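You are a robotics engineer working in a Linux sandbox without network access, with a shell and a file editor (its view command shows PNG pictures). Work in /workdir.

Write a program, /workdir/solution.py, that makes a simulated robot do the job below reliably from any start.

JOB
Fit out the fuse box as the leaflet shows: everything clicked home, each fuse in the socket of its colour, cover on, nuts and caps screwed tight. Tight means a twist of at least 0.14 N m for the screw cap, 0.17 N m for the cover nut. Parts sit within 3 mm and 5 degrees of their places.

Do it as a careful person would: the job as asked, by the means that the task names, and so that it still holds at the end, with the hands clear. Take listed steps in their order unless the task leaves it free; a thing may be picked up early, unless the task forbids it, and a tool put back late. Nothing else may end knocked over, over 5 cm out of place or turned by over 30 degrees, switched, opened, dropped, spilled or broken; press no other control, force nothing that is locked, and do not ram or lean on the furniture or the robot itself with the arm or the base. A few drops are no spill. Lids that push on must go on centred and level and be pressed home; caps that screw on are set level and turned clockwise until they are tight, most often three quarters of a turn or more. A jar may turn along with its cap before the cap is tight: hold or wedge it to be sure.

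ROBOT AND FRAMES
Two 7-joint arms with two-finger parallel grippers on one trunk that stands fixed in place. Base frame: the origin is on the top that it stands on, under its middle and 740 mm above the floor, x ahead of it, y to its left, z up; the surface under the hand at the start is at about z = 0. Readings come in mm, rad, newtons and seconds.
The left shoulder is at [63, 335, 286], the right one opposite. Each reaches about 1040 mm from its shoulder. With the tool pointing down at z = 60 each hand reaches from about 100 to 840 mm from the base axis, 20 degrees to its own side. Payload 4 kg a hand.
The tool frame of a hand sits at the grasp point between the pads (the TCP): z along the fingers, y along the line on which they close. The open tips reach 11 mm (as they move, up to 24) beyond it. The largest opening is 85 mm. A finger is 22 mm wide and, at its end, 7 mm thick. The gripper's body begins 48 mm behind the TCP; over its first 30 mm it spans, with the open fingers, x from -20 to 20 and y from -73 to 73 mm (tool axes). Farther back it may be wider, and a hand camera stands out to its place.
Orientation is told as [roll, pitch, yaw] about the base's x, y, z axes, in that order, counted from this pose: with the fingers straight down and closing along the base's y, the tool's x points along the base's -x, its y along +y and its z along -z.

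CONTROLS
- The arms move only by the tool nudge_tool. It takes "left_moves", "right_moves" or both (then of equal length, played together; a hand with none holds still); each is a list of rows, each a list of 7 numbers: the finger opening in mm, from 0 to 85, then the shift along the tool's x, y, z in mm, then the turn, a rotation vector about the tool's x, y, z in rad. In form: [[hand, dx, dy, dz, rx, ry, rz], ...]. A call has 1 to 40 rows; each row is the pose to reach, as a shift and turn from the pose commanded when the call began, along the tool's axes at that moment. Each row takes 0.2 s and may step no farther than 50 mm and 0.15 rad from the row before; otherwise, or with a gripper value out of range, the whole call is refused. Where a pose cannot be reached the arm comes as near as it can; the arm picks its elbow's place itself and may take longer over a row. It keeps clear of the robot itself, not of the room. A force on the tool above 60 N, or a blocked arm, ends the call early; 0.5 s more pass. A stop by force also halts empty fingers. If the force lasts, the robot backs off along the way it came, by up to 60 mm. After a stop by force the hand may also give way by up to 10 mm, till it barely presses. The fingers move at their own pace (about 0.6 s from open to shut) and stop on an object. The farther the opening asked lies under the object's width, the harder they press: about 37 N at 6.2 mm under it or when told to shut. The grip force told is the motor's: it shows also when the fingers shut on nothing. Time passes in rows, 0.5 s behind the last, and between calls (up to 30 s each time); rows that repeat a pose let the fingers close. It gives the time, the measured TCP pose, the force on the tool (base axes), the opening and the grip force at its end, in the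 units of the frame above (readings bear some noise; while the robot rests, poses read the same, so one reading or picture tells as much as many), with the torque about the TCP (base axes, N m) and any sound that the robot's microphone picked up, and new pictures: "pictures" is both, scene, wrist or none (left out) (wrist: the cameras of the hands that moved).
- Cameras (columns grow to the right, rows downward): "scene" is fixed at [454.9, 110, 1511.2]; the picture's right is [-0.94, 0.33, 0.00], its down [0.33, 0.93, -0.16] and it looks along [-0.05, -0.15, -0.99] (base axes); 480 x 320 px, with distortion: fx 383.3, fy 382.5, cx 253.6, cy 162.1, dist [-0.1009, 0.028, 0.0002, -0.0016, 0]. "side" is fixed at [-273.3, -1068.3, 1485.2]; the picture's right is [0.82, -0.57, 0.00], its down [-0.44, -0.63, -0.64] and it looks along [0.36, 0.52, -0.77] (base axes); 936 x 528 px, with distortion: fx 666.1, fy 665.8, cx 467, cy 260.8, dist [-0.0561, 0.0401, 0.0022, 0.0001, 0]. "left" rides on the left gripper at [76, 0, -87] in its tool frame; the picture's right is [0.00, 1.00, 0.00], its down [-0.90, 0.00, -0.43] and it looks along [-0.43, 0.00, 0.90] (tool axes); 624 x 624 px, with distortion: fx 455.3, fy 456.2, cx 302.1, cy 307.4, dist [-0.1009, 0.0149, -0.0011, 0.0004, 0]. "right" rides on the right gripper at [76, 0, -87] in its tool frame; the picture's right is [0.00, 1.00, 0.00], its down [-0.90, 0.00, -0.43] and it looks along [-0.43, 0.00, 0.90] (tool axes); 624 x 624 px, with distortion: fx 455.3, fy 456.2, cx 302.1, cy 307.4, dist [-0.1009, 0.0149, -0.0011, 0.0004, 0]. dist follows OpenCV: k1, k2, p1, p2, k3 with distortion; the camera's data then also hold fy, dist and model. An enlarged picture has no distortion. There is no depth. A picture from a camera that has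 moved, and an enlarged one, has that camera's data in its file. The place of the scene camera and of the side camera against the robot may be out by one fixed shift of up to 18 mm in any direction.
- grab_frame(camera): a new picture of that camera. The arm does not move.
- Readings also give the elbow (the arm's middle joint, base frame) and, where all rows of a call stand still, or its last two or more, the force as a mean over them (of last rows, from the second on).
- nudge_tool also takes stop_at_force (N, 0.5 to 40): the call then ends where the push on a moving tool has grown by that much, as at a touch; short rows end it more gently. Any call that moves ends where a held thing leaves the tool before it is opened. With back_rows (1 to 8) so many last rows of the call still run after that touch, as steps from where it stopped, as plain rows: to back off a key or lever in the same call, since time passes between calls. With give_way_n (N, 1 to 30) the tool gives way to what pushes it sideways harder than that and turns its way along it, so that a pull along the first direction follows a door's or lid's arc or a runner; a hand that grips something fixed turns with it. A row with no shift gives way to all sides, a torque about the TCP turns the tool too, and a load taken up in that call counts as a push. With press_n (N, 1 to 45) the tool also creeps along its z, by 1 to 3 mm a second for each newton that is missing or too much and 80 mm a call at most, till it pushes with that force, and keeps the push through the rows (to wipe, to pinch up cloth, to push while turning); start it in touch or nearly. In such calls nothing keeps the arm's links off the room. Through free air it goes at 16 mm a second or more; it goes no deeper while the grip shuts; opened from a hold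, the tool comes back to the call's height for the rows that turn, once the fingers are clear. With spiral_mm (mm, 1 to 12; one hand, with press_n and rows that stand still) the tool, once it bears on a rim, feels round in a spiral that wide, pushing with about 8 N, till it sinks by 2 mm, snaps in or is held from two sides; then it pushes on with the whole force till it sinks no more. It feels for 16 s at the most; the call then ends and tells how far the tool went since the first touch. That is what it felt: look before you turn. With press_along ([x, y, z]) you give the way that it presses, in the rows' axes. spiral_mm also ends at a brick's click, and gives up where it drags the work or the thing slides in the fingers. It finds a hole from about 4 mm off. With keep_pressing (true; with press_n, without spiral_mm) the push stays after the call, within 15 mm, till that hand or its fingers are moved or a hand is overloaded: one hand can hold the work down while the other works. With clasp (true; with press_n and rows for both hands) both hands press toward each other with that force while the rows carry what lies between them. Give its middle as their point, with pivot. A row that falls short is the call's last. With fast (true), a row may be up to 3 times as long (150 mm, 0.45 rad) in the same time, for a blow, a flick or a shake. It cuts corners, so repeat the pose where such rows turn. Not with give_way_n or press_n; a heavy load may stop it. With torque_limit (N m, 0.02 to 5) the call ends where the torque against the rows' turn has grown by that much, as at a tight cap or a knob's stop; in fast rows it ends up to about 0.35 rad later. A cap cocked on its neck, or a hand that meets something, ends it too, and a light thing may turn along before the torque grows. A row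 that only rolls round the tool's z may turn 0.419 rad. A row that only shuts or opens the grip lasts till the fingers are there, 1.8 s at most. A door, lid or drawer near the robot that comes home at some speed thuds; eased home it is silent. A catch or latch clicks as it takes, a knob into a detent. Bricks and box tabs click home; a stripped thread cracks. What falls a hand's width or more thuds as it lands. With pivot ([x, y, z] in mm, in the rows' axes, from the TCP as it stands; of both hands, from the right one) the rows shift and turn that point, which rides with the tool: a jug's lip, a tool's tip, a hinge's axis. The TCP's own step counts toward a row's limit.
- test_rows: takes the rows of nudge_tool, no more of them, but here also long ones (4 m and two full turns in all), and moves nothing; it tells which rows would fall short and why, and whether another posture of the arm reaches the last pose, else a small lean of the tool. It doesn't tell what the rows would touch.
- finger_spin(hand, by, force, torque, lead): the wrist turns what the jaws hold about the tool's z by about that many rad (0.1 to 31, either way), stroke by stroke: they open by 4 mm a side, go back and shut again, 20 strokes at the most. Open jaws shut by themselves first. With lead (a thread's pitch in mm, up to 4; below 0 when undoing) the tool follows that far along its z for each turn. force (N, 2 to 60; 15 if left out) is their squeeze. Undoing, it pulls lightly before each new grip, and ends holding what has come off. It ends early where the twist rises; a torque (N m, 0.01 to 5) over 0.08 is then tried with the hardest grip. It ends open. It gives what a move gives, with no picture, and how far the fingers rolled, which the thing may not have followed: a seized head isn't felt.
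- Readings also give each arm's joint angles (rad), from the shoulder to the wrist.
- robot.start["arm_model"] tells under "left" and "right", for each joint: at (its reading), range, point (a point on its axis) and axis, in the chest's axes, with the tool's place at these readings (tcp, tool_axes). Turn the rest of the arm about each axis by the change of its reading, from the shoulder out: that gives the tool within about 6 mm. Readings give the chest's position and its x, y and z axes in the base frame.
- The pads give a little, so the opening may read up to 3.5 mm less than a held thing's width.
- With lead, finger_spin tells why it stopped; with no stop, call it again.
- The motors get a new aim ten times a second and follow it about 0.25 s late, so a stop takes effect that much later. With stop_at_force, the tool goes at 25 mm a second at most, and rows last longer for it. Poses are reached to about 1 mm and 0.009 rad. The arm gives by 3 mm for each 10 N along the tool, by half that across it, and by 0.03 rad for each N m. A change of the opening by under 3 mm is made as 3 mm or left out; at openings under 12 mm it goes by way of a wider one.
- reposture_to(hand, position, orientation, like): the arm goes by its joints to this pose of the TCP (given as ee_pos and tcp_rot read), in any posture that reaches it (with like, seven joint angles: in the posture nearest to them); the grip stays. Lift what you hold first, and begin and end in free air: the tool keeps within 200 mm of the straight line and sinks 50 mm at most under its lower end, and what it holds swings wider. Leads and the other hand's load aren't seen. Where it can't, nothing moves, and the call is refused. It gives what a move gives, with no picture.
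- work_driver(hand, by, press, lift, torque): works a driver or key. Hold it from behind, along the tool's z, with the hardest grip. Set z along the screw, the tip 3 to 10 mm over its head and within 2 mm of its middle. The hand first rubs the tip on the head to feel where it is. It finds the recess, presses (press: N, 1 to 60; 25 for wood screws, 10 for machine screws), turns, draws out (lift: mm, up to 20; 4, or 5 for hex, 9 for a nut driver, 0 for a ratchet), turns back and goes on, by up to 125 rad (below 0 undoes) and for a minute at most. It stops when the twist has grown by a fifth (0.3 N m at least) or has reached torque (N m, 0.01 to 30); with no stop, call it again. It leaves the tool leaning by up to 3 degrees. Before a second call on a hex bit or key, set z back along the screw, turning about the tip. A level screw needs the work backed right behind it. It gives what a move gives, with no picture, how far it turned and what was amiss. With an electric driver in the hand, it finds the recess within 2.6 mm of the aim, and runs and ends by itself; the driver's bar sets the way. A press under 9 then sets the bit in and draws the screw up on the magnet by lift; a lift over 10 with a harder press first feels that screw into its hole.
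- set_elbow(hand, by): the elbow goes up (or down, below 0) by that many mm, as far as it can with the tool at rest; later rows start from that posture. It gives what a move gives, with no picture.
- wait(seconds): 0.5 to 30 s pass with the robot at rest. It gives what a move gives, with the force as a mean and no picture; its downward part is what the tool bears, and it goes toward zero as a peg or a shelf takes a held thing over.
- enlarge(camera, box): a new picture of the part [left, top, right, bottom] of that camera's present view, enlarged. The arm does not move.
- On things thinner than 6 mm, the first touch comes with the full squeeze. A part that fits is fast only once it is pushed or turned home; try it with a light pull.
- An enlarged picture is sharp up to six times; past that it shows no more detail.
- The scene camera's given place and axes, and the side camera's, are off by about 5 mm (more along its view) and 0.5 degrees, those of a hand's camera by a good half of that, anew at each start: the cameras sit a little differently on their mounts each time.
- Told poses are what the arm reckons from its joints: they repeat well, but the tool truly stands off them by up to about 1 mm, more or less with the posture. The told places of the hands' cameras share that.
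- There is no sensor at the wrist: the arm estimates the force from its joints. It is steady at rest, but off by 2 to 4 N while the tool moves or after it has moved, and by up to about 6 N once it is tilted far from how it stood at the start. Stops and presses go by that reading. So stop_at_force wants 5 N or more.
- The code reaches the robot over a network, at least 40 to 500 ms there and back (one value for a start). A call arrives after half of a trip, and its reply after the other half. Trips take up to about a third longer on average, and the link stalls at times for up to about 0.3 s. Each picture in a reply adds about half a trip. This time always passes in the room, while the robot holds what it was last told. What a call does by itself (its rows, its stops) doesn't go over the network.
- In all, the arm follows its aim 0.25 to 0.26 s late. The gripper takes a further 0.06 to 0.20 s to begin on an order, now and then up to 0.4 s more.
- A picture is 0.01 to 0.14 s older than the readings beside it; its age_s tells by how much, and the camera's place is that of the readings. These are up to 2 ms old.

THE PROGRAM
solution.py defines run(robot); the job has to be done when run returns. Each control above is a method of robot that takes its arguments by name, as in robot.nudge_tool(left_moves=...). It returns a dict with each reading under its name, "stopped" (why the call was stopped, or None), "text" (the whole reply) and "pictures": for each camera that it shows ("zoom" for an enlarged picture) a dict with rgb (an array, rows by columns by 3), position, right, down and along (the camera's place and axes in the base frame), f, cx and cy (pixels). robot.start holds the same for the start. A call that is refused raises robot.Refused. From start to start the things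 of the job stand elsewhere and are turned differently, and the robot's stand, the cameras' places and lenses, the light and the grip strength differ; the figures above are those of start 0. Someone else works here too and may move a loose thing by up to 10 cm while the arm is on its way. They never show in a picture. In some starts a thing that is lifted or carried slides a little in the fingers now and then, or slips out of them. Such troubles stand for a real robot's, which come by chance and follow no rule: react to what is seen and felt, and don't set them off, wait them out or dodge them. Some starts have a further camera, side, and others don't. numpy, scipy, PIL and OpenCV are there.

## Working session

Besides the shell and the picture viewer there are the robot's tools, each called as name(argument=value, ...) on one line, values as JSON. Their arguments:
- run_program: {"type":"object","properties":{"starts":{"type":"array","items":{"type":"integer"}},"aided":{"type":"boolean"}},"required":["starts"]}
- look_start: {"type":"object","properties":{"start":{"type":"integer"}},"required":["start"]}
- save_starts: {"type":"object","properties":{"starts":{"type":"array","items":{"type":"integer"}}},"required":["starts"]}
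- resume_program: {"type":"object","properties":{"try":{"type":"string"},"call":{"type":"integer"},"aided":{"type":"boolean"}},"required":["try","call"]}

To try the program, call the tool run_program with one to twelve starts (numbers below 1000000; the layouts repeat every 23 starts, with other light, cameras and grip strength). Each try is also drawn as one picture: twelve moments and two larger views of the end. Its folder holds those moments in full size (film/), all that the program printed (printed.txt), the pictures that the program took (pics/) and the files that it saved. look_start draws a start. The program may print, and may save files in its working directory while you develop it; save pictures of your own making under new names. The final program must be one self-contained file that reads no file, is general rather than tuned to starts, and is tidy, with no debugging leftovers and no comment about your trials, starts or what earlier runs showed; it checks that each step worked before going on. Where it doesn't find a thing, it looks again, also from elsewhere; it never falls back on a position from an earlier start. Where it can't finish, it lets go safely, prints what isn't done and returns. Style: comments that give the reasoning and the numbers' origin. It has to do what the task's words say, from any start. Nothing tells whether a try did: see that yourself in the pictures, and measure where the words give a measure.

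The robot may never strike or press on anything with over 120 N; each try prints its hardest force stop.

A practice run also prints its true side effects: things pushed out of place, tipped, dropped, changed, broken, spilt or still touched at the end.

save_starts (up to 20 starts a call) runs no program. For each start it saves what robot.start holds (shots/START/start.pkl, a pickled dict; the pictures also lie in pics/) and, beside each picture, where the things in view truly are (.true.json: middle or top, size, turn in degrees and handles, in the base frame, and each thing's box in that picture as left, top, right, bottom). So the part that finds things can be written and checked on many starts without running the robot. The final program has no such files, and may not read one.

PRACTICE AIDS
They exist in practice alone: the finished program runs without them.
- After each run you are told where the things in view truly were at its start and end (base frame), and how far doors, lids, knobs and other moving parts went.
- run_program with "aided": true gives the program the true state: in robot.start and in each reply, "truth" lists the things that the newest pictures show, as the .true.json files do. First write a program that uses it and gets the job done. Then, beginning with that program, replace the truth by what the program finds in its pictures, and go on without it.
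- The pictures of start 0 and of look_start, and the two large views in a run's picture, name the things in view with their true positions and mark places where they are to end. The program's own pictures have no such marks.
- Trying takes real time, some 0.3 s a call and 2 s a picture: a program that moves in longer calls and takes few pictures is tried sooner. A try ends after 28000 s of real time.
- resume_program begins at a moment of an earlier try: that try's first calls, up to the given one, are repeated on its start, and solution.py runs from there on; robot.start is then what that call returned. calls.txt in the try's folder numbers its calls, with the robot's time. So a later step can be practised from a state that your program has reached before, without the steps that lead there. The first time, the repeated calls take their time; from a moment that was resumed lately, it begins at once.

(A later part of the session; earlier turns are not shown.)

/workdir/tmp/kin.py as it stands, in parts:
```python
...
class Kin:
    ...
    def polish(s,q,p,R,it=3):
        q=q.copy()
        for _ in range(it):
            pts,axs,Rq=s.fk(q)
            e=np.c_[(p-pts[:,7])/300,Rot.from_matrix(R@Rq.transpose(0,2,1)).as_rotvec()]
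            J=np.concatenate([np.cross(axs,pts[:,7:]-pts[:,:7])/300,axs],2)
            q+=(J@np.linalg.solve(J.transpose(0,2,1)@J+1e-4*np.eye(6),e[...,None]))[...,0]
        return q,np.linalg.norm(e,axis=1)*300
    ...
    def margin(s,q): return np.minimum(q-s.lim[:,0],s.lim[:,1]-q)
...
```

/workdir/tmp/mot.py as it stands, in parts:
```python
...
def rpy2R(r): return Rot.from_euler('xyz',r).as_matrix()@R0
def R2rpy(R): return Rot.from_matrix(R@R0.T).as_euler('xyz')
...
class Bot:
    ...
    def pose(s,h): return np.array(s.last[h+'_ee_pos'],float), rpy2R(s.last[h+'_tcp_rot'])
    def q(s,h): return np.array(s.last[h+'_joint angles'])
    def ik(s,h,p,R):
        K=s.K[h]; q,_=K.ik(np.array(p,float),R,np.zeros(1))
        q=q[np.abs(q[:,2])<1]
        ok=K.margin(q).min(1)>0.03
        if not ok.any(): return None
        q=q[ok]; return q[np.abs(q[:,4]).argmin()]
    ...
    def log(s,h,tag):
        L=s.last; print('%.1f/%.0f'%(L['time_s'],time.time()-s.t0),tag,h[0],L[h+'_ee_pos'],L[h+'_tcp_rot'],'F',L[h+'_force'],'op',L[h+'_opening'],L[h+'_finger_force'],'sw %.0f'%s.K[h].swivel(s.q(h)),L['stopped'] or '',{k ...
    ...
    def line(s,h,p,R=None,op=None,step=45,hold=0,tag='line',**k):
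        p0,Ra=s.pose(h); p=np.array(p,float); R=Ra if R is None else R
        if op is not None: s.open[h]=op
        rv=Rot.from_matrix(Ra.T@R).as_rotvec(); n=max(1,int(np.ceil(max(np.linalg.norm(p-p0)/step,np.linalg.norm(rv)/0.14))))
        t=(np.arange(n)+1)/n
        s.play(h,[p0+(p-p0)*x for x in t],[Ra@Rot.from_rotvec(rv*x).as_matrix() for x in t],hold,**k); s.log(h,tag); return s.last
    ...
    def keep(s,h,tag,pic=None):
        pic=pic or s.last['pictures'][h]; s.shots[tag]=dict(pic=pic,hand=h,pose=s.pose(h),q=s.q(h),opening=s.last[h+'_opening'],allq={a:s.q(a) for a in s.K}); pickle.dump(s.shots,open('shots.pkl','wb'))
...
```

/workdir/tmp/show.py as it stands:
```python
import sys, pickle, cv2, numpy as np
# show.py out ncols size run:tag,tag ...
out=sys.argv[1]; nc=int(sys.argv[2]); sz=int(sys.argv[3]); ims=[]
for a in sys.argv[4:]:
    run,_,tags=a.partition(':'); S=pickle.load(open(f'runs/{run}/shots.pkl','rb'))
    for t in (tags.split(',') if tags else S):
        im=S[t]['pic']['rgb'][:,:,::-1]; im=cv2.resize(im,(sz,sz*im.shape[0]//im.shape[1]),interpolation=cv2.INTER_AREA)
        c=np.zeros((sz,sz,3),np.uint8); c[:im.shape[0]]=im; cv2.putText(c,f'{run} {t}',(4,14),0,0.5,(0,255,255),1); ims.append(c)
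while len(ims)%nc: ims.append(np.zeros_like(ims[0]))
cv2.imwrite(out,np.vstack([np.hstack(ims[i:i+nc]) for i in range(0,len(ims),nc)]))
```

View /workdir/tmp/m.png

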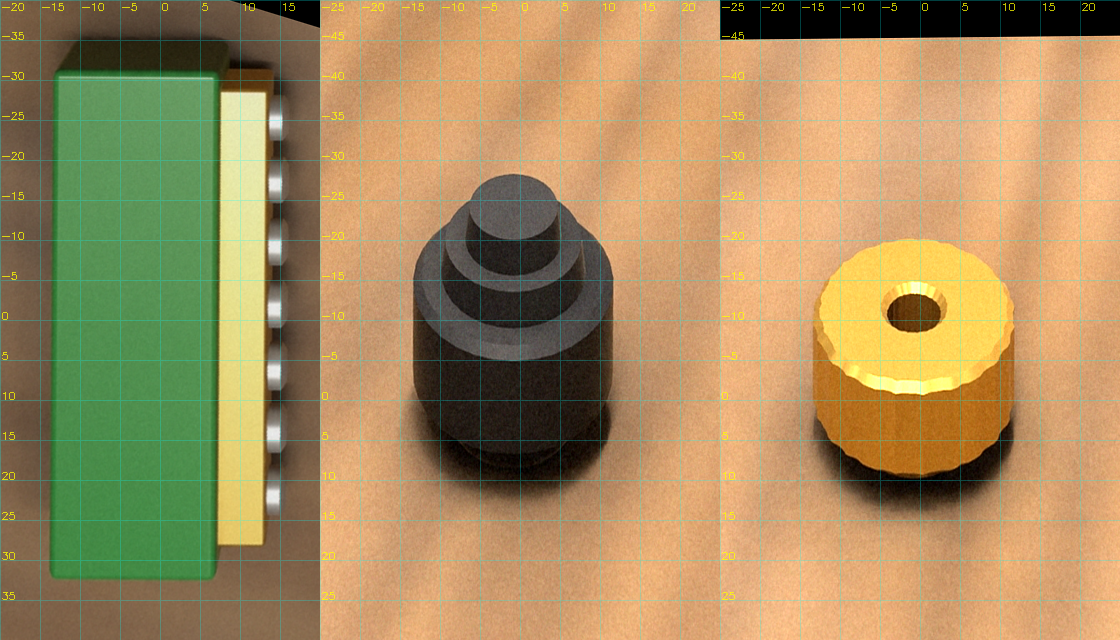

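```bash
cd /workdir; cat > tmp/exp.py <<'E'
def reach(w): return 11+np.sqrt(57.15**2-(w/2-6)**2)-43.98
def B(X,Y,z): return np.array([373.96+Y,-35.27-X,z])
def D(yaw): return rpy2R([0,0,yaw])
Z=np.array([0,0,1.])
class Exp(Bot):
    def rep(s,h,p,R):
        K=s.K[h]; p=np.array(p,float); q,sw=K.ik(p,R); m=K.margin(q).min(1)
        c=2*np.abs(sw)+20*np.maximum(0,0.3-m)+0.3*np.abs(q-s.q(h)).max(1)+2*(np.abs(q[:,2])>1.6); q=K.polish(q[[c.argmin()]],p,R)[0][0]
        s.last=s.r.reposture_to(hand=h,position=p.tolist(),orientation=R2rpy(R).tolist(),like=q.tolist()); s.log(h,'rep')
    def grab(s,h,tag): s.keep(h,tag,s.r.grab_frame(camera=h)['pictures'][h])
    def still(s,h,n,tag,op=None,**k):
        if op is not None: s.open[h]=op
        s.last=s.r.nudge_tool(**{h+'_moves':[[s.open[h],0,0,0,0,0,0]]*n},**k); s.log(h,tag)
    def pick(s,h,p,R,w,tag,H=170):
        p=np.array(p,float); s.rep(h,[p[0],p[1],H],R); s.line(h,p+25*Z,R,op=min(85,w+18),pictures='wrist'); s.keep(h,tag+'_pre'); s.line(h,p,R,step=15)
        s.still(h,1,'close',op=0,pictures='wrist'); s.keep(h,tag+'_grip'); s.line(h,[p[0],p[1],H],R,pictures='wrist'); s.keep(h,tag+'_lift')
    def put(s,h,p,R,w,tag,presses,H=170,above=14):
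        s.rep(h,[p[0],p[1],H],R); s.line(h,p+(above+10)*Z,R); s.line(h,p+above*Z,R,pictures='wrist'); s.keep(h,tag+'_hover')
        print('  goal',p)
        s.line(h,p-3*Z,R,step=3,stop_at_force=6,tag='touch')
        for k in presses: s.still(h,4,'press %s'%k,**k)
        s.grab(h,tag+'_in')
    def leave(s,h,w,tag,H=170):
        s.still(h,1,'open',op=w+10); p,R=s.pose(h); s.line(h,[p[0],p[1],H],R,pictures='wrist'); s.keep(h,tag+'_done')
E
cat tmp/kin.py tmp/mot.py tmp/exp.py > solution.py; cat >> solution.py <<'E'
def run(robot):
    b=Exp(robot)
    b.rep('right',[380,-480,300],D(0.8))
    h='left'
    b.rep(h,[330,30,250],D(1.2))
    b.pick(h,[129,8,7+reach(25)],D(np.pi/2),25,'grom')
    b.put(h,B(0,20,22+reach(25)),D(np.pi),25,'grom',[dict(press_n=8),dict(press_n=14),dict(press_n=20),dict(press_n=30)])
    print(b.last['text'])
    b.leave(h,25,'grom')
    # earth bar: lying, top toward u
    t=np.radians(-73); u=np.array([np.cos(t),np.sin(t),0]); c=np.array([205,-51,7.])-13.7*u
    zt=(-u-Z)/2**.5; xt=(Z-u)/2**.5; R=np.c_[xt,np.cross(zt,xt),zt]
    tip=c+8.8*u+1.8*Z
    R2=R@np.diag([-1,-1,1.])
    b.rep(h,[330,100,250],D(2.0))
    b.rep(h,[380,330,300],D(2.5))
    h='right'
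    print('ik',b.ik(h,tip,R),b.ik(h,tip,R2))
    b.rep(h,[300,-200,250],D(-1.57))
    b.pick(h,tip-reach(64)*zt,R,64,'bar')
    Q=Rot.from_rotvec(np.cross(u,Z)*np.pi/2).as_matrix(); Rp=Q@R
    c2=np.array([205,-51,0.]); p2=c2+Q@(tip-reach(64)*zt-c)
    b.rep(h,[p2[0],p2[1],170],Rp); b.line(h,p2+10*Z,Rp,pictures='wrist'); b.keep(h,'bar_turned'); print(p2)
    b.line(h,p2-3*Z,Rp,step=2,stop_at_force=5); b.still(h,1,'open',op=80); b.line(h,p2+100*Z,Rp,pictures='wrist'); b.keep(h,'bar_stood')
    b.pick(h,[205,-51,9+reach(14)],D(t-np.pi/2),14,'bar2')
    b.put(h,B(103,-50,24+reach(14)),D(np.pi),14,'bar2',[dict(press_n=8),dict(press_n=14),dict(press_n=20),dict(press_n=30)])
    b.leave(h,14,'bar2')
    t=np.radians(-105)
    b.pick(h,[325,-406,48+reach(45)],D(t),45,'main',H=200)
    b.put(h,B(-1.5*38.55,-50,48+15+reach(45)),D(-np.pi/2),45,'main',[dict(press_n=8),dict(press_n=14),dict(press_n=20),dict(press_n=30)],H=200,above=20)
    b.leave(h,45,'main',H=200)
    b.pick(h,[341,-336,36+reach(21)],D(np.pi),21,'fuse',H=200)
    b.put(h,B(-29,66,36+38+reach(21)),D(-np.pi/2),21,'fuse',[dict(press_n=8)],H=200,above=42)
    b.leave(h,21,'fuse',H=200)
E
```

```text
(no output)
```

run_program(starts=[0])

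```text
start 0: the program ran to its end; ended at 155 s after 76 calls; force stops 0; side effects: none; picture: runs/009_start0/film.png
truly, at the start (base frame, mm): bottle fuse middle [518.0, -553.0, 25.0], turned -115.0 degrees; bottle fuse middle [341.0, -336.0, 25.0], turned 7.0 degrees; bottle fuse middle [427.0, -522.0, 25.0], turned 135.0 degrees; bottle fuse middle [226.0, -461.0, 25.0], turned 143.0 degrees; fuse box cover middle [380.0, 267.0, 35.0], turned -90.0 degrees; screw cap middle [534.0, -198.0, 17.0], turned 4.0 degrees; screw cap middle [304.0, -253.0, 17.0], turned 141.0 degrees; screw cap middle [375.0, -271.0, 17.0], turned 158.0 degrees; screw cap middle [517.0, -368.0, 17.0], turned -155.0 degrees; main switch middle [325.0, -406.0, 38.0], turned -105.0 degrees; earth-leakage breaker middle [337.0, -534.0, 18.0], turned 85.0 degrees; staircase timer middle [677.0, -311.0, 18.0], turned -161.0 degrees; bell transformer middle [182.0, -281.0, 18.0], turned -60.0 degrees; neutral bar middle [194.0, -160.0, 7.0], turned -126.0 degrees; earth bar middle [205.0, -51.0, 7.0], turned -73.0 degrees; cable grommet middle [129.0, 8.0, 13.0], turned -136.0 degrees
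truly, at the end (base frame, mm): bottle fuse middle [518.0, -553.0, 25.0], turned -115.0 degrees; bottle fuse middle [441.0, -6.0, 63.0], turned 96.0 degrees; bottle fuse middle [427.0, -522.0, 25.0], turned 135.0 degrees; bottle fuse middle [226.0, -461.0, 25.0], turned 143.0 degrees; fuse box cover middle [380.0, 267.0, 35.0], turned -90.0 degrees; screw cap middle [534.0, -198.0, 17.0], turned 4.0 degrees; screw cap middle [304.0, -253.0, 17.0], turned 141.0 degrees; screw cap middle [375.0, -271.0, 17.0], turned 158.0 degrees; screw cap middle [517.0, -368.0, 17.0], turned -155.0 degrees; main switch middle [325.0, 23.0, 58.0], turned -90.0 degrees; earth-leakage breaker middle [337.0, -534.0, 18.0], turned 51.0 degrees; staircase timer middle [677.0, -311.0, 18.0], turned -161.0 degrees; bell transformer middle [182.0, -281.0, 18.0], turned -60.0 degrees; neutral bar middle [194.0, -160.0, 7.0], turned -126.0 degrees; earth bar middle [400.0, -428.0, 8.0], turned 81.0 degrees; cable grommet middle [395.0, -35.0, 30.0], turned -46.0 degrees
op 45.2 36.6 sw 2  
121.1/150 line r [324.3, 23.1, 105.4] [-0.003, -0.005, -1.564] F [-0.9, -0.3, 0.8] op 45.6 0.2 sw 2  
  goal [323.96  22.55  84.74]
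122.4/152 touch r [324.1, 22.9, 105.4] [-0.005, -0.005, -1.564] F [-1.4, 0.1, -0.4] op 44.9 37.2 sw 2 stopped in row 3 (right hand): the force on the tool changed by as much as was asked; the commanded pose now lies on the row's line, as far along as the tool got {'stopped in row 3 (right hand)': "the force on the tool changed by as much as was asked; the commanded pose now lies on the row's line, as far along as the tool got"}
123.9/154 press {'press_n': 8} r [324.4, 23.1, 105.3] [-0.005, -0.004, -1.565] F [-1.7, -1.8, 7.2] op 44.9 37.1 sw 2  
125.3/156 press {'press_n': 14} r [324.4, 23.2, 105.3] [-0.005, -0.004, -1.567] F [-1.7, -3.6, 13.4] op 44.9 36.7 sw 2  
126.8/159 press {'press_n': 20} r [324.6, 23.3, 105.2] [-0.007, -0.002, -1.569] F [-2.5, -5.0, 19.1] op 44.9 36.8 sw 2  
128.3/161 press {'press_n': 30} r [325.2, 25.7, 103.9] [0.002, 0.009, -1.567] F [-2.6, -4.3, 25.1] op 44.9 37.0 sw 2  
130.7/165 open r [325.1, 25.8, 103.4] [0.002, 0.009, -1.567] F [-1.4, -0.1, 1.4] op 55.3 0.0 sw 2  
132.2/168 line r [324.4, 24.1, 187.4] [0.0, 0.002, -1.567] F [-0.6, 0.4, 0.8] op 55.3 0.1 sw 3  
135.5/171 rep r [341.1, -336.2, 199.6] [0.0, -0.002, -3.14] F [-0.5, 1.9, 2.0] op 55.3 0.1 sw 1  
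136.8/174 line r [340.7, -335.5, 85.9] [0.0, -0.004, -3.142] F [-0.6, 0.1, 2.1] op 39.3 0.0 sw 1  
138.0/175 line r [341.1, -335.7, 59.1] [0.004, 0.004, -3.141] F [-1.4, 1.0, 1.8] op 39.3 0.0 sw 1  
139.2/178 close r [341.2, -335.7, 59.5] [0.004, 0.005, -3.141] F [-1.2, 0.7, 2.0] op 20.7 36.4 sw 1  
140.8/182 line r [340.7, -336.9, 200.7] [0.0, 0.004, -3.14] F [-1.1, -0.1, 2.2] op 20.7 36.7 sw 1  
144.2/187 rep r [440.3, -6.3, 199.7] [0.0, -0.001, -1.569] F [-0.6, -0.3, 0.6] op 20.7 36.3 sw 3  
145.2/189 line r [439.6, -6.0, 150.2] [0.0, -0.001, -1.571] F [-0.2, 1.2, 1.7] op 20.7 36.8 sw 3  
146.1/191 line r [440.3, -6.6, 140.0] [0.0, -0.001, -1.571] F [-0.1, 1.6, 1.5] op 20.7 36.4 sw 3  
  goal [439.96  -6.27  97.99]
150.1/197 touch r [440.3, -5.9, 97.4] [0.005, 0.006, -1.571] F [0.2, -0.5, 4.8] op 20.7 37.2 sw 3  
151.6/200 press {'press_n': 8} r [440.2, -5.8, 97.3] [0.007, 0.005, -1.571] F [0.1, -0.5, 9.0] op 20.7 37.3 sw 3  
153.4/204 open r [440.0, -5.9, 97.3] [0.009, 0.007, -1.571] F [-1.4, 0.4, 1.5] op 31.6 0.0 sw 3  
154.7/206 line r [440.3, -5.6, 196.4] [-0.002, 0.002, -1.571] F [-0.7, 0.3, 0.7] op 31.6 0.1 sw 4
```

```bash
cd /workdir; cat > tmp/pl.sh <<'E'
#!/bin/bash
sed -e 's/stopped in row \([0-9]*\) ([a-z]* hand): the force on the tool changed by as much as was asked[^{]*/TOUCH row \1 /' -e "s/'stopped in row[^}]*//" runs/$1/printed.txt | cut -c1-${2:-230}
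E
chmod +x tmp/pl.sh; tmp/pl.sh 009_start0 | grep -v "^left_\|^right_\|^chest" | head -70;  python3 tmp/show.py tmp/m.png 4 440 009_start0:grom_pre,grom_hover,grom_done,bar_grip,bar_lift,bar_turned,main_grip,main_hover,main_in,fuse_grip,fuse_hover,fuse_done
```

```text
3.6/3 rep r [379.8, -479.9, 300.2] [0.002, -0.002, 0.801] F [-1.0, 0.8, 0.6] op 85.2 0.1 sw 1  
8.4/7 rep l [329.5, 30.4, 250.1] [0.002, -0.002, 1.199] F [2.2, 0.1, 1.4] op 85.2 0.0 sw -2  
11.8/10 rep l [128.7, 8.2, 170.2] [0.0, 0.0, 1.567] F [1.8, -2.1, 0.0] op 85.2 0.1 sw -2  
13.6/14 line l [128.9, 8.1, 55.6] [-0.002, 0.002, 1.578] F [1.5, -0.4, 0.1] op 42.8 0.0 sw -2  
14.8/15 line l [129.1, 8.2, 30.8] [0.0, -0.002, 1.567] F [-0.9, -0.1, 1.6] op 42.8 0.0 sw -2  
16.4/17 close l [129.1, 8.1, 31.0] [0.0, 0.0, 1.567] F [-0.6, -0.3, 1.1] op 24.8 37.0 sw -2  
17.9/21 line l [129.5, 7.7, 170.2] [-0.002, 0.0, 1.567] F [-0.8, -1.4, -1.6] op 24.8 36.9 sw -2  
21.9/25 rep l [394.2, -35.0, 170.2] [0.0, -0.002, 3.14] F [-0.6, -3.1, -1.9] op 24.8 37.3 sw -1  
23.2/27 line l [393.7, -35.9, 69.8] [0.0, -0.002, 3.14] F [-0.9, -1.3, -0.8] op 24.8 37.1 sw -1  
24.0/30 line l [393.7, -35.2, 59.7] [0.002, 0.005, -3.136] F [-0.5, -1.1, 0.7] op 24.8 37.2 sw -1  
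  goal [393.96 -35.27  45.8 ]
25.9/32 touch l [394.7, -34.9, 49.0] [-0.002, -0.004, 3.138] F [-1.9, -2.4, 3.6] op 24.8 36.6 sw -1 TOUCH row 6 {}
27.4/34 press {'press_n': 8} l [394.9, -35.1, 48.9] [-0.002, -0.002, 3.138] F [-2.9, -0.9, 8.8] op 24.8 36.7 sw -1  
28.9/37 press {'press_n': 14} l [394.9, -35.2, 48.8] [-0.002, -0.002, 3.138] F [-4.2, 0.5, 14.4] op 24.8 37.2 sw -1  
30.4/39 press {'press_n': 20} l [394.9, -35.1, 48.7] [0.0, 0.0, 3.14] F [-4.3, 1.7, 19.6] op 24.8 36.4 sw -1  
31.9/40 press {'press_n': 30} l [394.5, -34.8, 47.7] [0.0, 0.0, 3.138] F [-7.4, 5.4, 29.6] op 24.8 36.8 sw -1  {'heard': 'snap'}
time_s: 31.9
left joints allow a turn about the tool's z of: [4.712, -3.142]
heard: snap
33.6/44 open l [394.5, -34.7, 47.6] [-0.002, -0.002, 3.138] F [-0.8, -2.0, 2.5] op 35.5 0.0 sw -1  
35.1/47 line l [393.9, -34.6, 156.2] [0.0, 0.0, 3.138] F [1.9, -2.2, -0.3] op 35.5 0.0 sw -1  
39.6/50 rep l [330.0, 100.2, 250.1] [0.0, 0.005, 2.003] F [-0.1, -2.2, -0.1] op 35.5 0.1 sw -2  
42.3/52 rep l [379.7, 330.5, 300.4] [0.002, 0.0, 2.5] F [0.9, -3.2, 0.2] op 35.5 0.2 sw -1  
ik None None
51.7/59 rep r [300.3, -200.2, 250.1] [0.002, 0.0, -1.576] F [-0.7, -0.7, 0.7] op 85.2 0.0 sw 1  
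57.2/63 rep r [207.0, -58.8, 170.1] [-0.002, 0.789, -1.278] F [-0.3, -1.2, 1.8] op 85.2 0.0 sw 2  
60.0/67 line r [207.5, -57.9, 148.9] [0.002, 0.787, -1.272] F [-0.2, 0.3, 1.0] op 81.9 0.1 sw 39  {'right hand out of reach, approached as far as the arm can': 'row 1 (row 1: joint 4 at its end (1 is at the shoulder); short by 21.
61.9/69 line r [208.6, -58.4, 142.6] [-0.007, 0.782, -1.278] F [-0.4, -0.8, 1.9] op 81.9 0.1 sw 45  {'right hand out of reach, approached as far as the arm can': 'row 1 (row 1: joint 4 at its end (1 is at the shoulder); short by 8
63.5/71 close r [208.6, -58.4, 142.4] [-0.007, 0.78, -1.278] F [-0.6, -1.1, 2.1] op 0.0 29.4 sw 45  
64.5/73 line r [207.6, -58.1, 170.1] [0.002, 0.784, -1.274] F [1.6, -1.0, 1.2] op 0.0 29.3 sw 44  
70.6/79 rep r [200.5, -36.9, 170.3] [-0.004, -0.782, -1.272] F [-4.0, -1.1, 2.0] op 0.0 30.0 sw 3  
72.1/83 line r [201.4, -37.7, 38.6] [0.005, -0.801, -1.283] F [-6.0, -2.2, 24.5] op 0.0 26.4 sw 3  
[200.77 -37.17  21.47]
73.4/85 line r [201.2, -37.4, 38.9] [0.004, -0.791, -1.279] F [-5.4, -0.4, 6.0] op 0.0 26.9 sw 3 TOUCH row 3 {}
74.9/86 open r [201.6, -38.6, 38.3] [0.004, -0.791, -1.279] F [-4.9, -1.0, 2.8] op 80.4 0.1 sw 3  
76.1/88 line r [200.7, -37.1, 121.3] [0.002, -0.777, -1.267] F [-3.4, -1.1, 1.7] op 80.1 0.1 sw 4  
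80.2/91 rep r [204.8, -51.4, 170.5] [-0.004, 0.002, -2.847] F [-1.1, -0.5, 0.5] op 80.4 0.1 sw 1  
82.0/93 line r [204.9, -51.6, 57.8] [-0.002, 0.0, -2.847] F [-0.5, 0.0, 2.4] op 32.5 0.2 sw 1  
83.1/94 line r [205.6, -50.5, 32.8] [0.007, -0.007, -2.838] F [-0.9, -0.2, 1.8] op 32.5 0.0 sw 1  
84.8/97 close r [205.4, -50.7, 32.8] [0.005, -0.005, -2.838] F [-1.2, -0.1, 2.4] op 26.9 36.8 sw 1  
86.5/100 line r [204.3, -51.2, 170.6] [-0.002, 0.003, -2.848] F [-0.1, 0.2, 0.5] op 26.9 37.0 sw 1  
88.7/102 rep r [324.7, -138.9, 169.5] [-0.002, -0.002, 3.14] F [-1.1, 0.2, 1.5] op 26.9 37.0 sw 1  
90.1/104 line r [322.6, -137.8, 72.7] [0.003, 0.002, 3.142] F [-0.1, 0.1, 1.6] op 26.9 36.7 sw 1  
91.0/106 line r [324.6, -138.0, 61.7] [0.0, 0.003, -3.142] F [-1.0, -0.1, 2.1] op 26.9 36.6 sw 1  
  goal [ 323.96 -138.27   48.16]
92.5/108 touch r [324.7, -138.4, 58.6] [-0.002, 0.002, -3.142] F [-0.7, 0.0, 1.8] op 26.9 37.1 sw 1 TOUCH row 4 {}
94.0/110 press {'press_n': 8} r [325.3, -138.1, 57.9] [0.0, -0.007, 3.141] F [-0.7, -0.2, 7.3] op 26.9 37.2 sw 1  
95.4/112 press {'press_n': 14} r [325.9, -138.4, 55.8] [-0.002, -0.003, -3.142] F [0.0, -2.0, 12.6] op 26.9 36.7 sw 1  
96.9/114 press {'press_n': 20} r [325.9, -138.5, 55.7] [-0.002, -0.003, -3.142] F [-1.5, -3.2, 20.3] op 26.9 36.9 sw 1  
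98.4/116 press {'press_n': 30} r [325.8, -139.0, 54.8] [-0.004, -0.002, -3.14] F [-3.0, -5.2, 28.0] op 26.9 36.5 sw 1  
100.9/120 open r [325.8, -139.0, 54.8] [-0.002, 0.001, -3.141] F [-1.1, 0.3, 1.6] op 26.9 19.2 sw 1  
102.2/123 line r [324.5, -138.0, 160.0] [-0.002, 0.001, -3.141] F [-0.6, 0.0, 1.2] op 26.9 19.5 sw 1  
109.5/131 rep r [325.2, -405.5, 200.0] [0.0, 0.004, -1.836] F [-1.6, -0.1, 0.6] op 26.9 19.7 sw 0  
110.8/134 line r [324.2, -407.4, 94.3] [0.002, -0.005, -1.827] F [-1.3, 0.1, 2.2] op 62.7 0.0 sw 1  {'heard': 'thud'}
112.0/135 line r [324.4, -405.2, 69.5] [-0.002, 0.0, -1.834] F [-1.8, 0.0, 1.8] op 62.7 0.0 sw 1  
113.6/138 close r [325.3, -405.6, 70.4] [0.0, 0.0, -1.834] F [-1.9, 0.1, 1.8] op 45.2 36.7 sw 1  
115.0/141 line r [325.3, -405.8, 200.0] [-0.002, 0.0, -1.834] F [-1.5, -0.4, -0.6] op 45.2 36.7 sw 1  
119.0/146 rep r [323.9, 22.4, 199.8] [-0.004, 0.002, -1.573] F [0.2, 0.1, -0.5] op 45.2 36.9 sw 3  
120.2/148 line r [324.4, 21.9, 114.9] [0.007, 0.002, -1.572] F [-1.9, 1.3, 0.0] op 45.2 36.6 sw 2  
121.1/150 line r [324.3, 23.1, 105.4] [-0.003, -0.005, -1.564] F [-0.9, -0.3, 0.8] op 45.6 0.2 sw 2  
  goal [323.96  22.55  84.74]
122.4/152 touch r [324.1, 22.9, 105.4] [-0.005, -0.005, -1.564] F [-1.4, 0.1, -0.4] op 44.9 37.2 sw 2 TOUCH row 3 {}
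123.9/154 press {'press_n': 8} r [324.4, 23.1, 105.3] [-0.005, -0.004, -1.565] F [-1.7, -1.8, 7.2] op 44.9 37.1 sw 2  
125.3/156 press {'press_n': 14} r [324.4, 23.2, 105.3] [-0.005, -0.004, -1.567] F [-1.7, -3.6, 13.4] op 44.9 36.7 sw 2  
126.8/159 press {'press_n': 20} r [324.6, 23.3, 105.2] [-0.007, -0.002, -1.569] F [-2.5, -5.0, 19.1] op 44.9 36.8 sw 2  
128.3/161 press {'press_n': 30} r [325.2, 25.7, 103.9] [0.002, 0.009, -1.567] F [-2.6, -4.3, 25.1] op 44.9 37.0 sw 2  
130.7/165 open r [325.1, 25.8, 103.4] [0.002, 0.009, -1.567] F [-1.4, -0.1, 1.4] op 55.3 0.0 sw 2  
132.2/168 line r [324.4, 24.1, 187.4] [0.0, 0.002, -1.567] F [-0.6, 0.4, 0.8] op 55.3 0.1 sw 3  
135.5/171 rep r [341.1, -336.2, 199.6] [0.0, -0.002, -3.14] F [-0.5, 1.9, 2.0] op 55.3 0.1 sw 1  
136.8/174 line r [340.7, -335.5, 85.9] [0.0, -0.004, -3.142] F [-0.6, 0.1, 2.1] op 39.3 0.0 sw 1  
```

View /workdir/tmp/m.png

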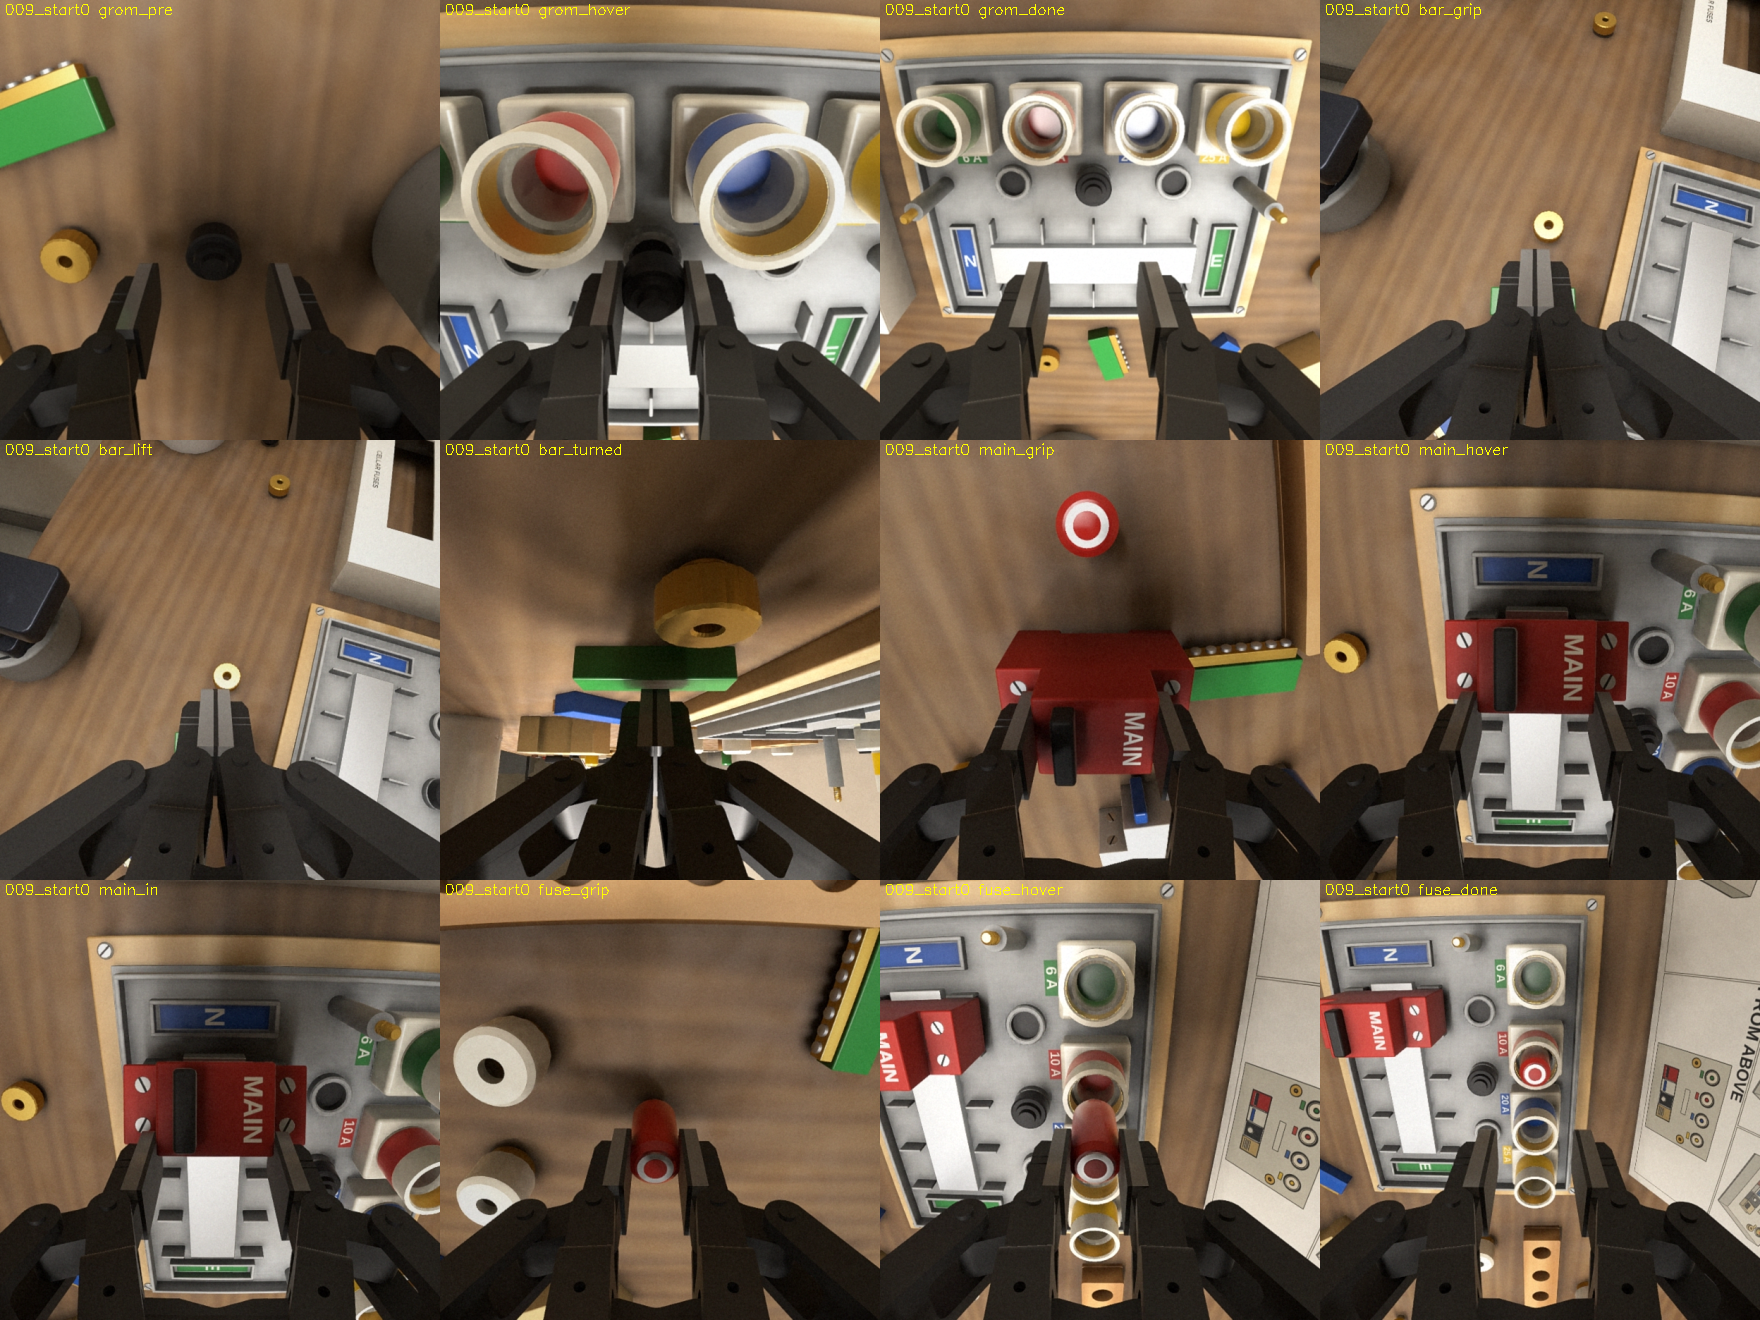

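```bash
cd /workdir; cat tmp/kin.py tmp/mot.py tmp/exp.py > solution.py; cat >> solution.py <<'E'
def B(X,Y,z): return np.array([374.5+Y,-35.1-X,z])
def best(b,h,p,R):
    q,sw=b.K[h].ik(p,R,np.radians([-20,0,20.]))
    return b.K[h].margin(q).min(1).max() if len(q) else -9
def barplan(b):
    t=np.radians(-73); u=np.array([np.cos(t),np.sin(t),0]); c=np.array([205,-51,7.])-13.7*u; out=[]
    Q=Rot.from_rotvec(np.cross(u,Z)*np.pi/2).as_matrix()
    for h in b.K:
      for al in(45,):
        for fl in(1,-1):
            a=np.radians(al); zt=-u*np.cos(a)-Z*np.sin(a); xt=fl*(Z*np.cos(a)-u*np.sin(a)); R=np.c_[xt,np.cross(zt,xt),zt]
            p=c+9.3*u+2.3*Z-reach(64)*zt
            for dy in np.arange(-3,3.1,.5):
                Y=Rot.from_rotvec([0,0,dy]).as_matrix(); c2=np.array([200,-70,0.]); p2=c2+Y@Q@(p-c); R2=Y@Q@R
                out.append((min(best(b,h,p,R),best(b,h,p+140*Z,R),best(b,h,p2,R2),best(b,h,p2+140*Z,R2))-.05*abs(dy),h,fl,dy,p,R,p2,R2,t+dy))
    return max(out,key=lambda o:o[0])
def run(robot):
    b=Exp(robot)
    b.rep('right',[380,-480,300],D(0.8))
    m,h,fl,dy,p,R,p2,R2,t=barplan(b); print(m,h,fl,dy)
    b.pick(h,p,R,64,'bar')
    b.rep(h,[p2[0],p2[1],170],R2); b.line(h,p2+10*Z,R2,pictures='wrist'); b.keep(h,'bar_turned'); print(p2)
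    b.line(h,p2-3*Z,R2,step=2,stop_at_force=5); b.still(h,1,'open',op=82); b.line(h,p2+140*Z,R2,pictures='wrist'); b.keep(h,'bar_stood')
    b.pick(h,[200,-70,9+reach(14)],D(t),14,'bar2')
    b.put(h,B(103,-50,25+reach(14)),D(np.pi),14,'bar2',[dict(press_n=8),dict(press_n=14),dict(press_n=20),dict(press_n=30)])
    b.leave(h,14,'bar2')
    b.rep('left',[380,300,300],D(2.5))
    h='right'
    b.pick(h,[325,-406,48+reach(45)],D(np.radians(-105)),45,'main',H=200)
    b.put(h,B(-1.5*38.55,-50,48+17+reach(45)),D(-np.pi/2),45,'main',[dict(press_n=10),dict(press_n=20),dict(press_n=30),dict(press_n=40)],H=200,above=20)
    b.leave(h,45,'main',H=200)
    b.pick(h,[341,-336,36+reach(21)],D(-np.pi/2),21,'fuse',H=200)
    b.put(h,B(-29,66,36+38+reach(21)),D(-np.pi/2),21,'fuse',[dict(press_n=20)],H=200,above=42)
    b.leave(h,21,'fuse',H=200)
    b.rep(h,[380,-400,250],D(-2.5))
    h='left'
    b.pick(h,[390,267,55+reach(14)],D(np.pi/2),14,'cover',H=200)
    b.put(h,B(0,10,55+16+reach(14)),D(np.pi/2),14,'cover',[dict(press_n=10),dict(press_n=20),dict(press_n=30)],H=200,above=76)
    b.leave(h,14,'cover',H=220)
    b.pick(h,[199,16,4+reach(24)],D(np.pi/2),24,'nut',H=200)
    b.put(h,B(-110,18,4+69+reach(24)),D(2.4),24,'nut',[dict(press_n=8)],H=200,above=22)
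    for i in range(2):
        b.last=robot.finger_spin(hand=h,by=20,force=15,torque=0.25,lead=1.0); b.log(h,'spin'); b.grab(h,'nut_spin%d'%i)
    print(b.last['text'])
    b.leave(h,40,'nut',H=200)
    b.rep('left',[380,300,300],D(2.5))
    h='right'
    b.pick(h,[375,-271,16+reach(34)],D(np.pi),34,'cap',H=200)
    b.put(h,B(-29,66,16+64+reach(34)),D(np.pi),34,'cap',[dict(press_n=8)],H=200,above=32)
    for i in range(2):
        b.last=robot.finger_spin(hand=h,by=20,force=15,torque=0.2,lead=3.0); b.log(h,'spin'); b.grab(h,'cap_spin%d'%i)
    b.leave(h,40,'cap',H=220)
E
python3 - <<'E'
import pickle
exec(open('/workdir/solution.py').read())
class R: start=pickle.load(open('/workdir/shots/0/start.pkl','rb'))
print(barplan(Exp(R))[:4])
E
```

```text
(np.float64(0.08617943874274085), 'left', -1, np.float64(-1.0))
```

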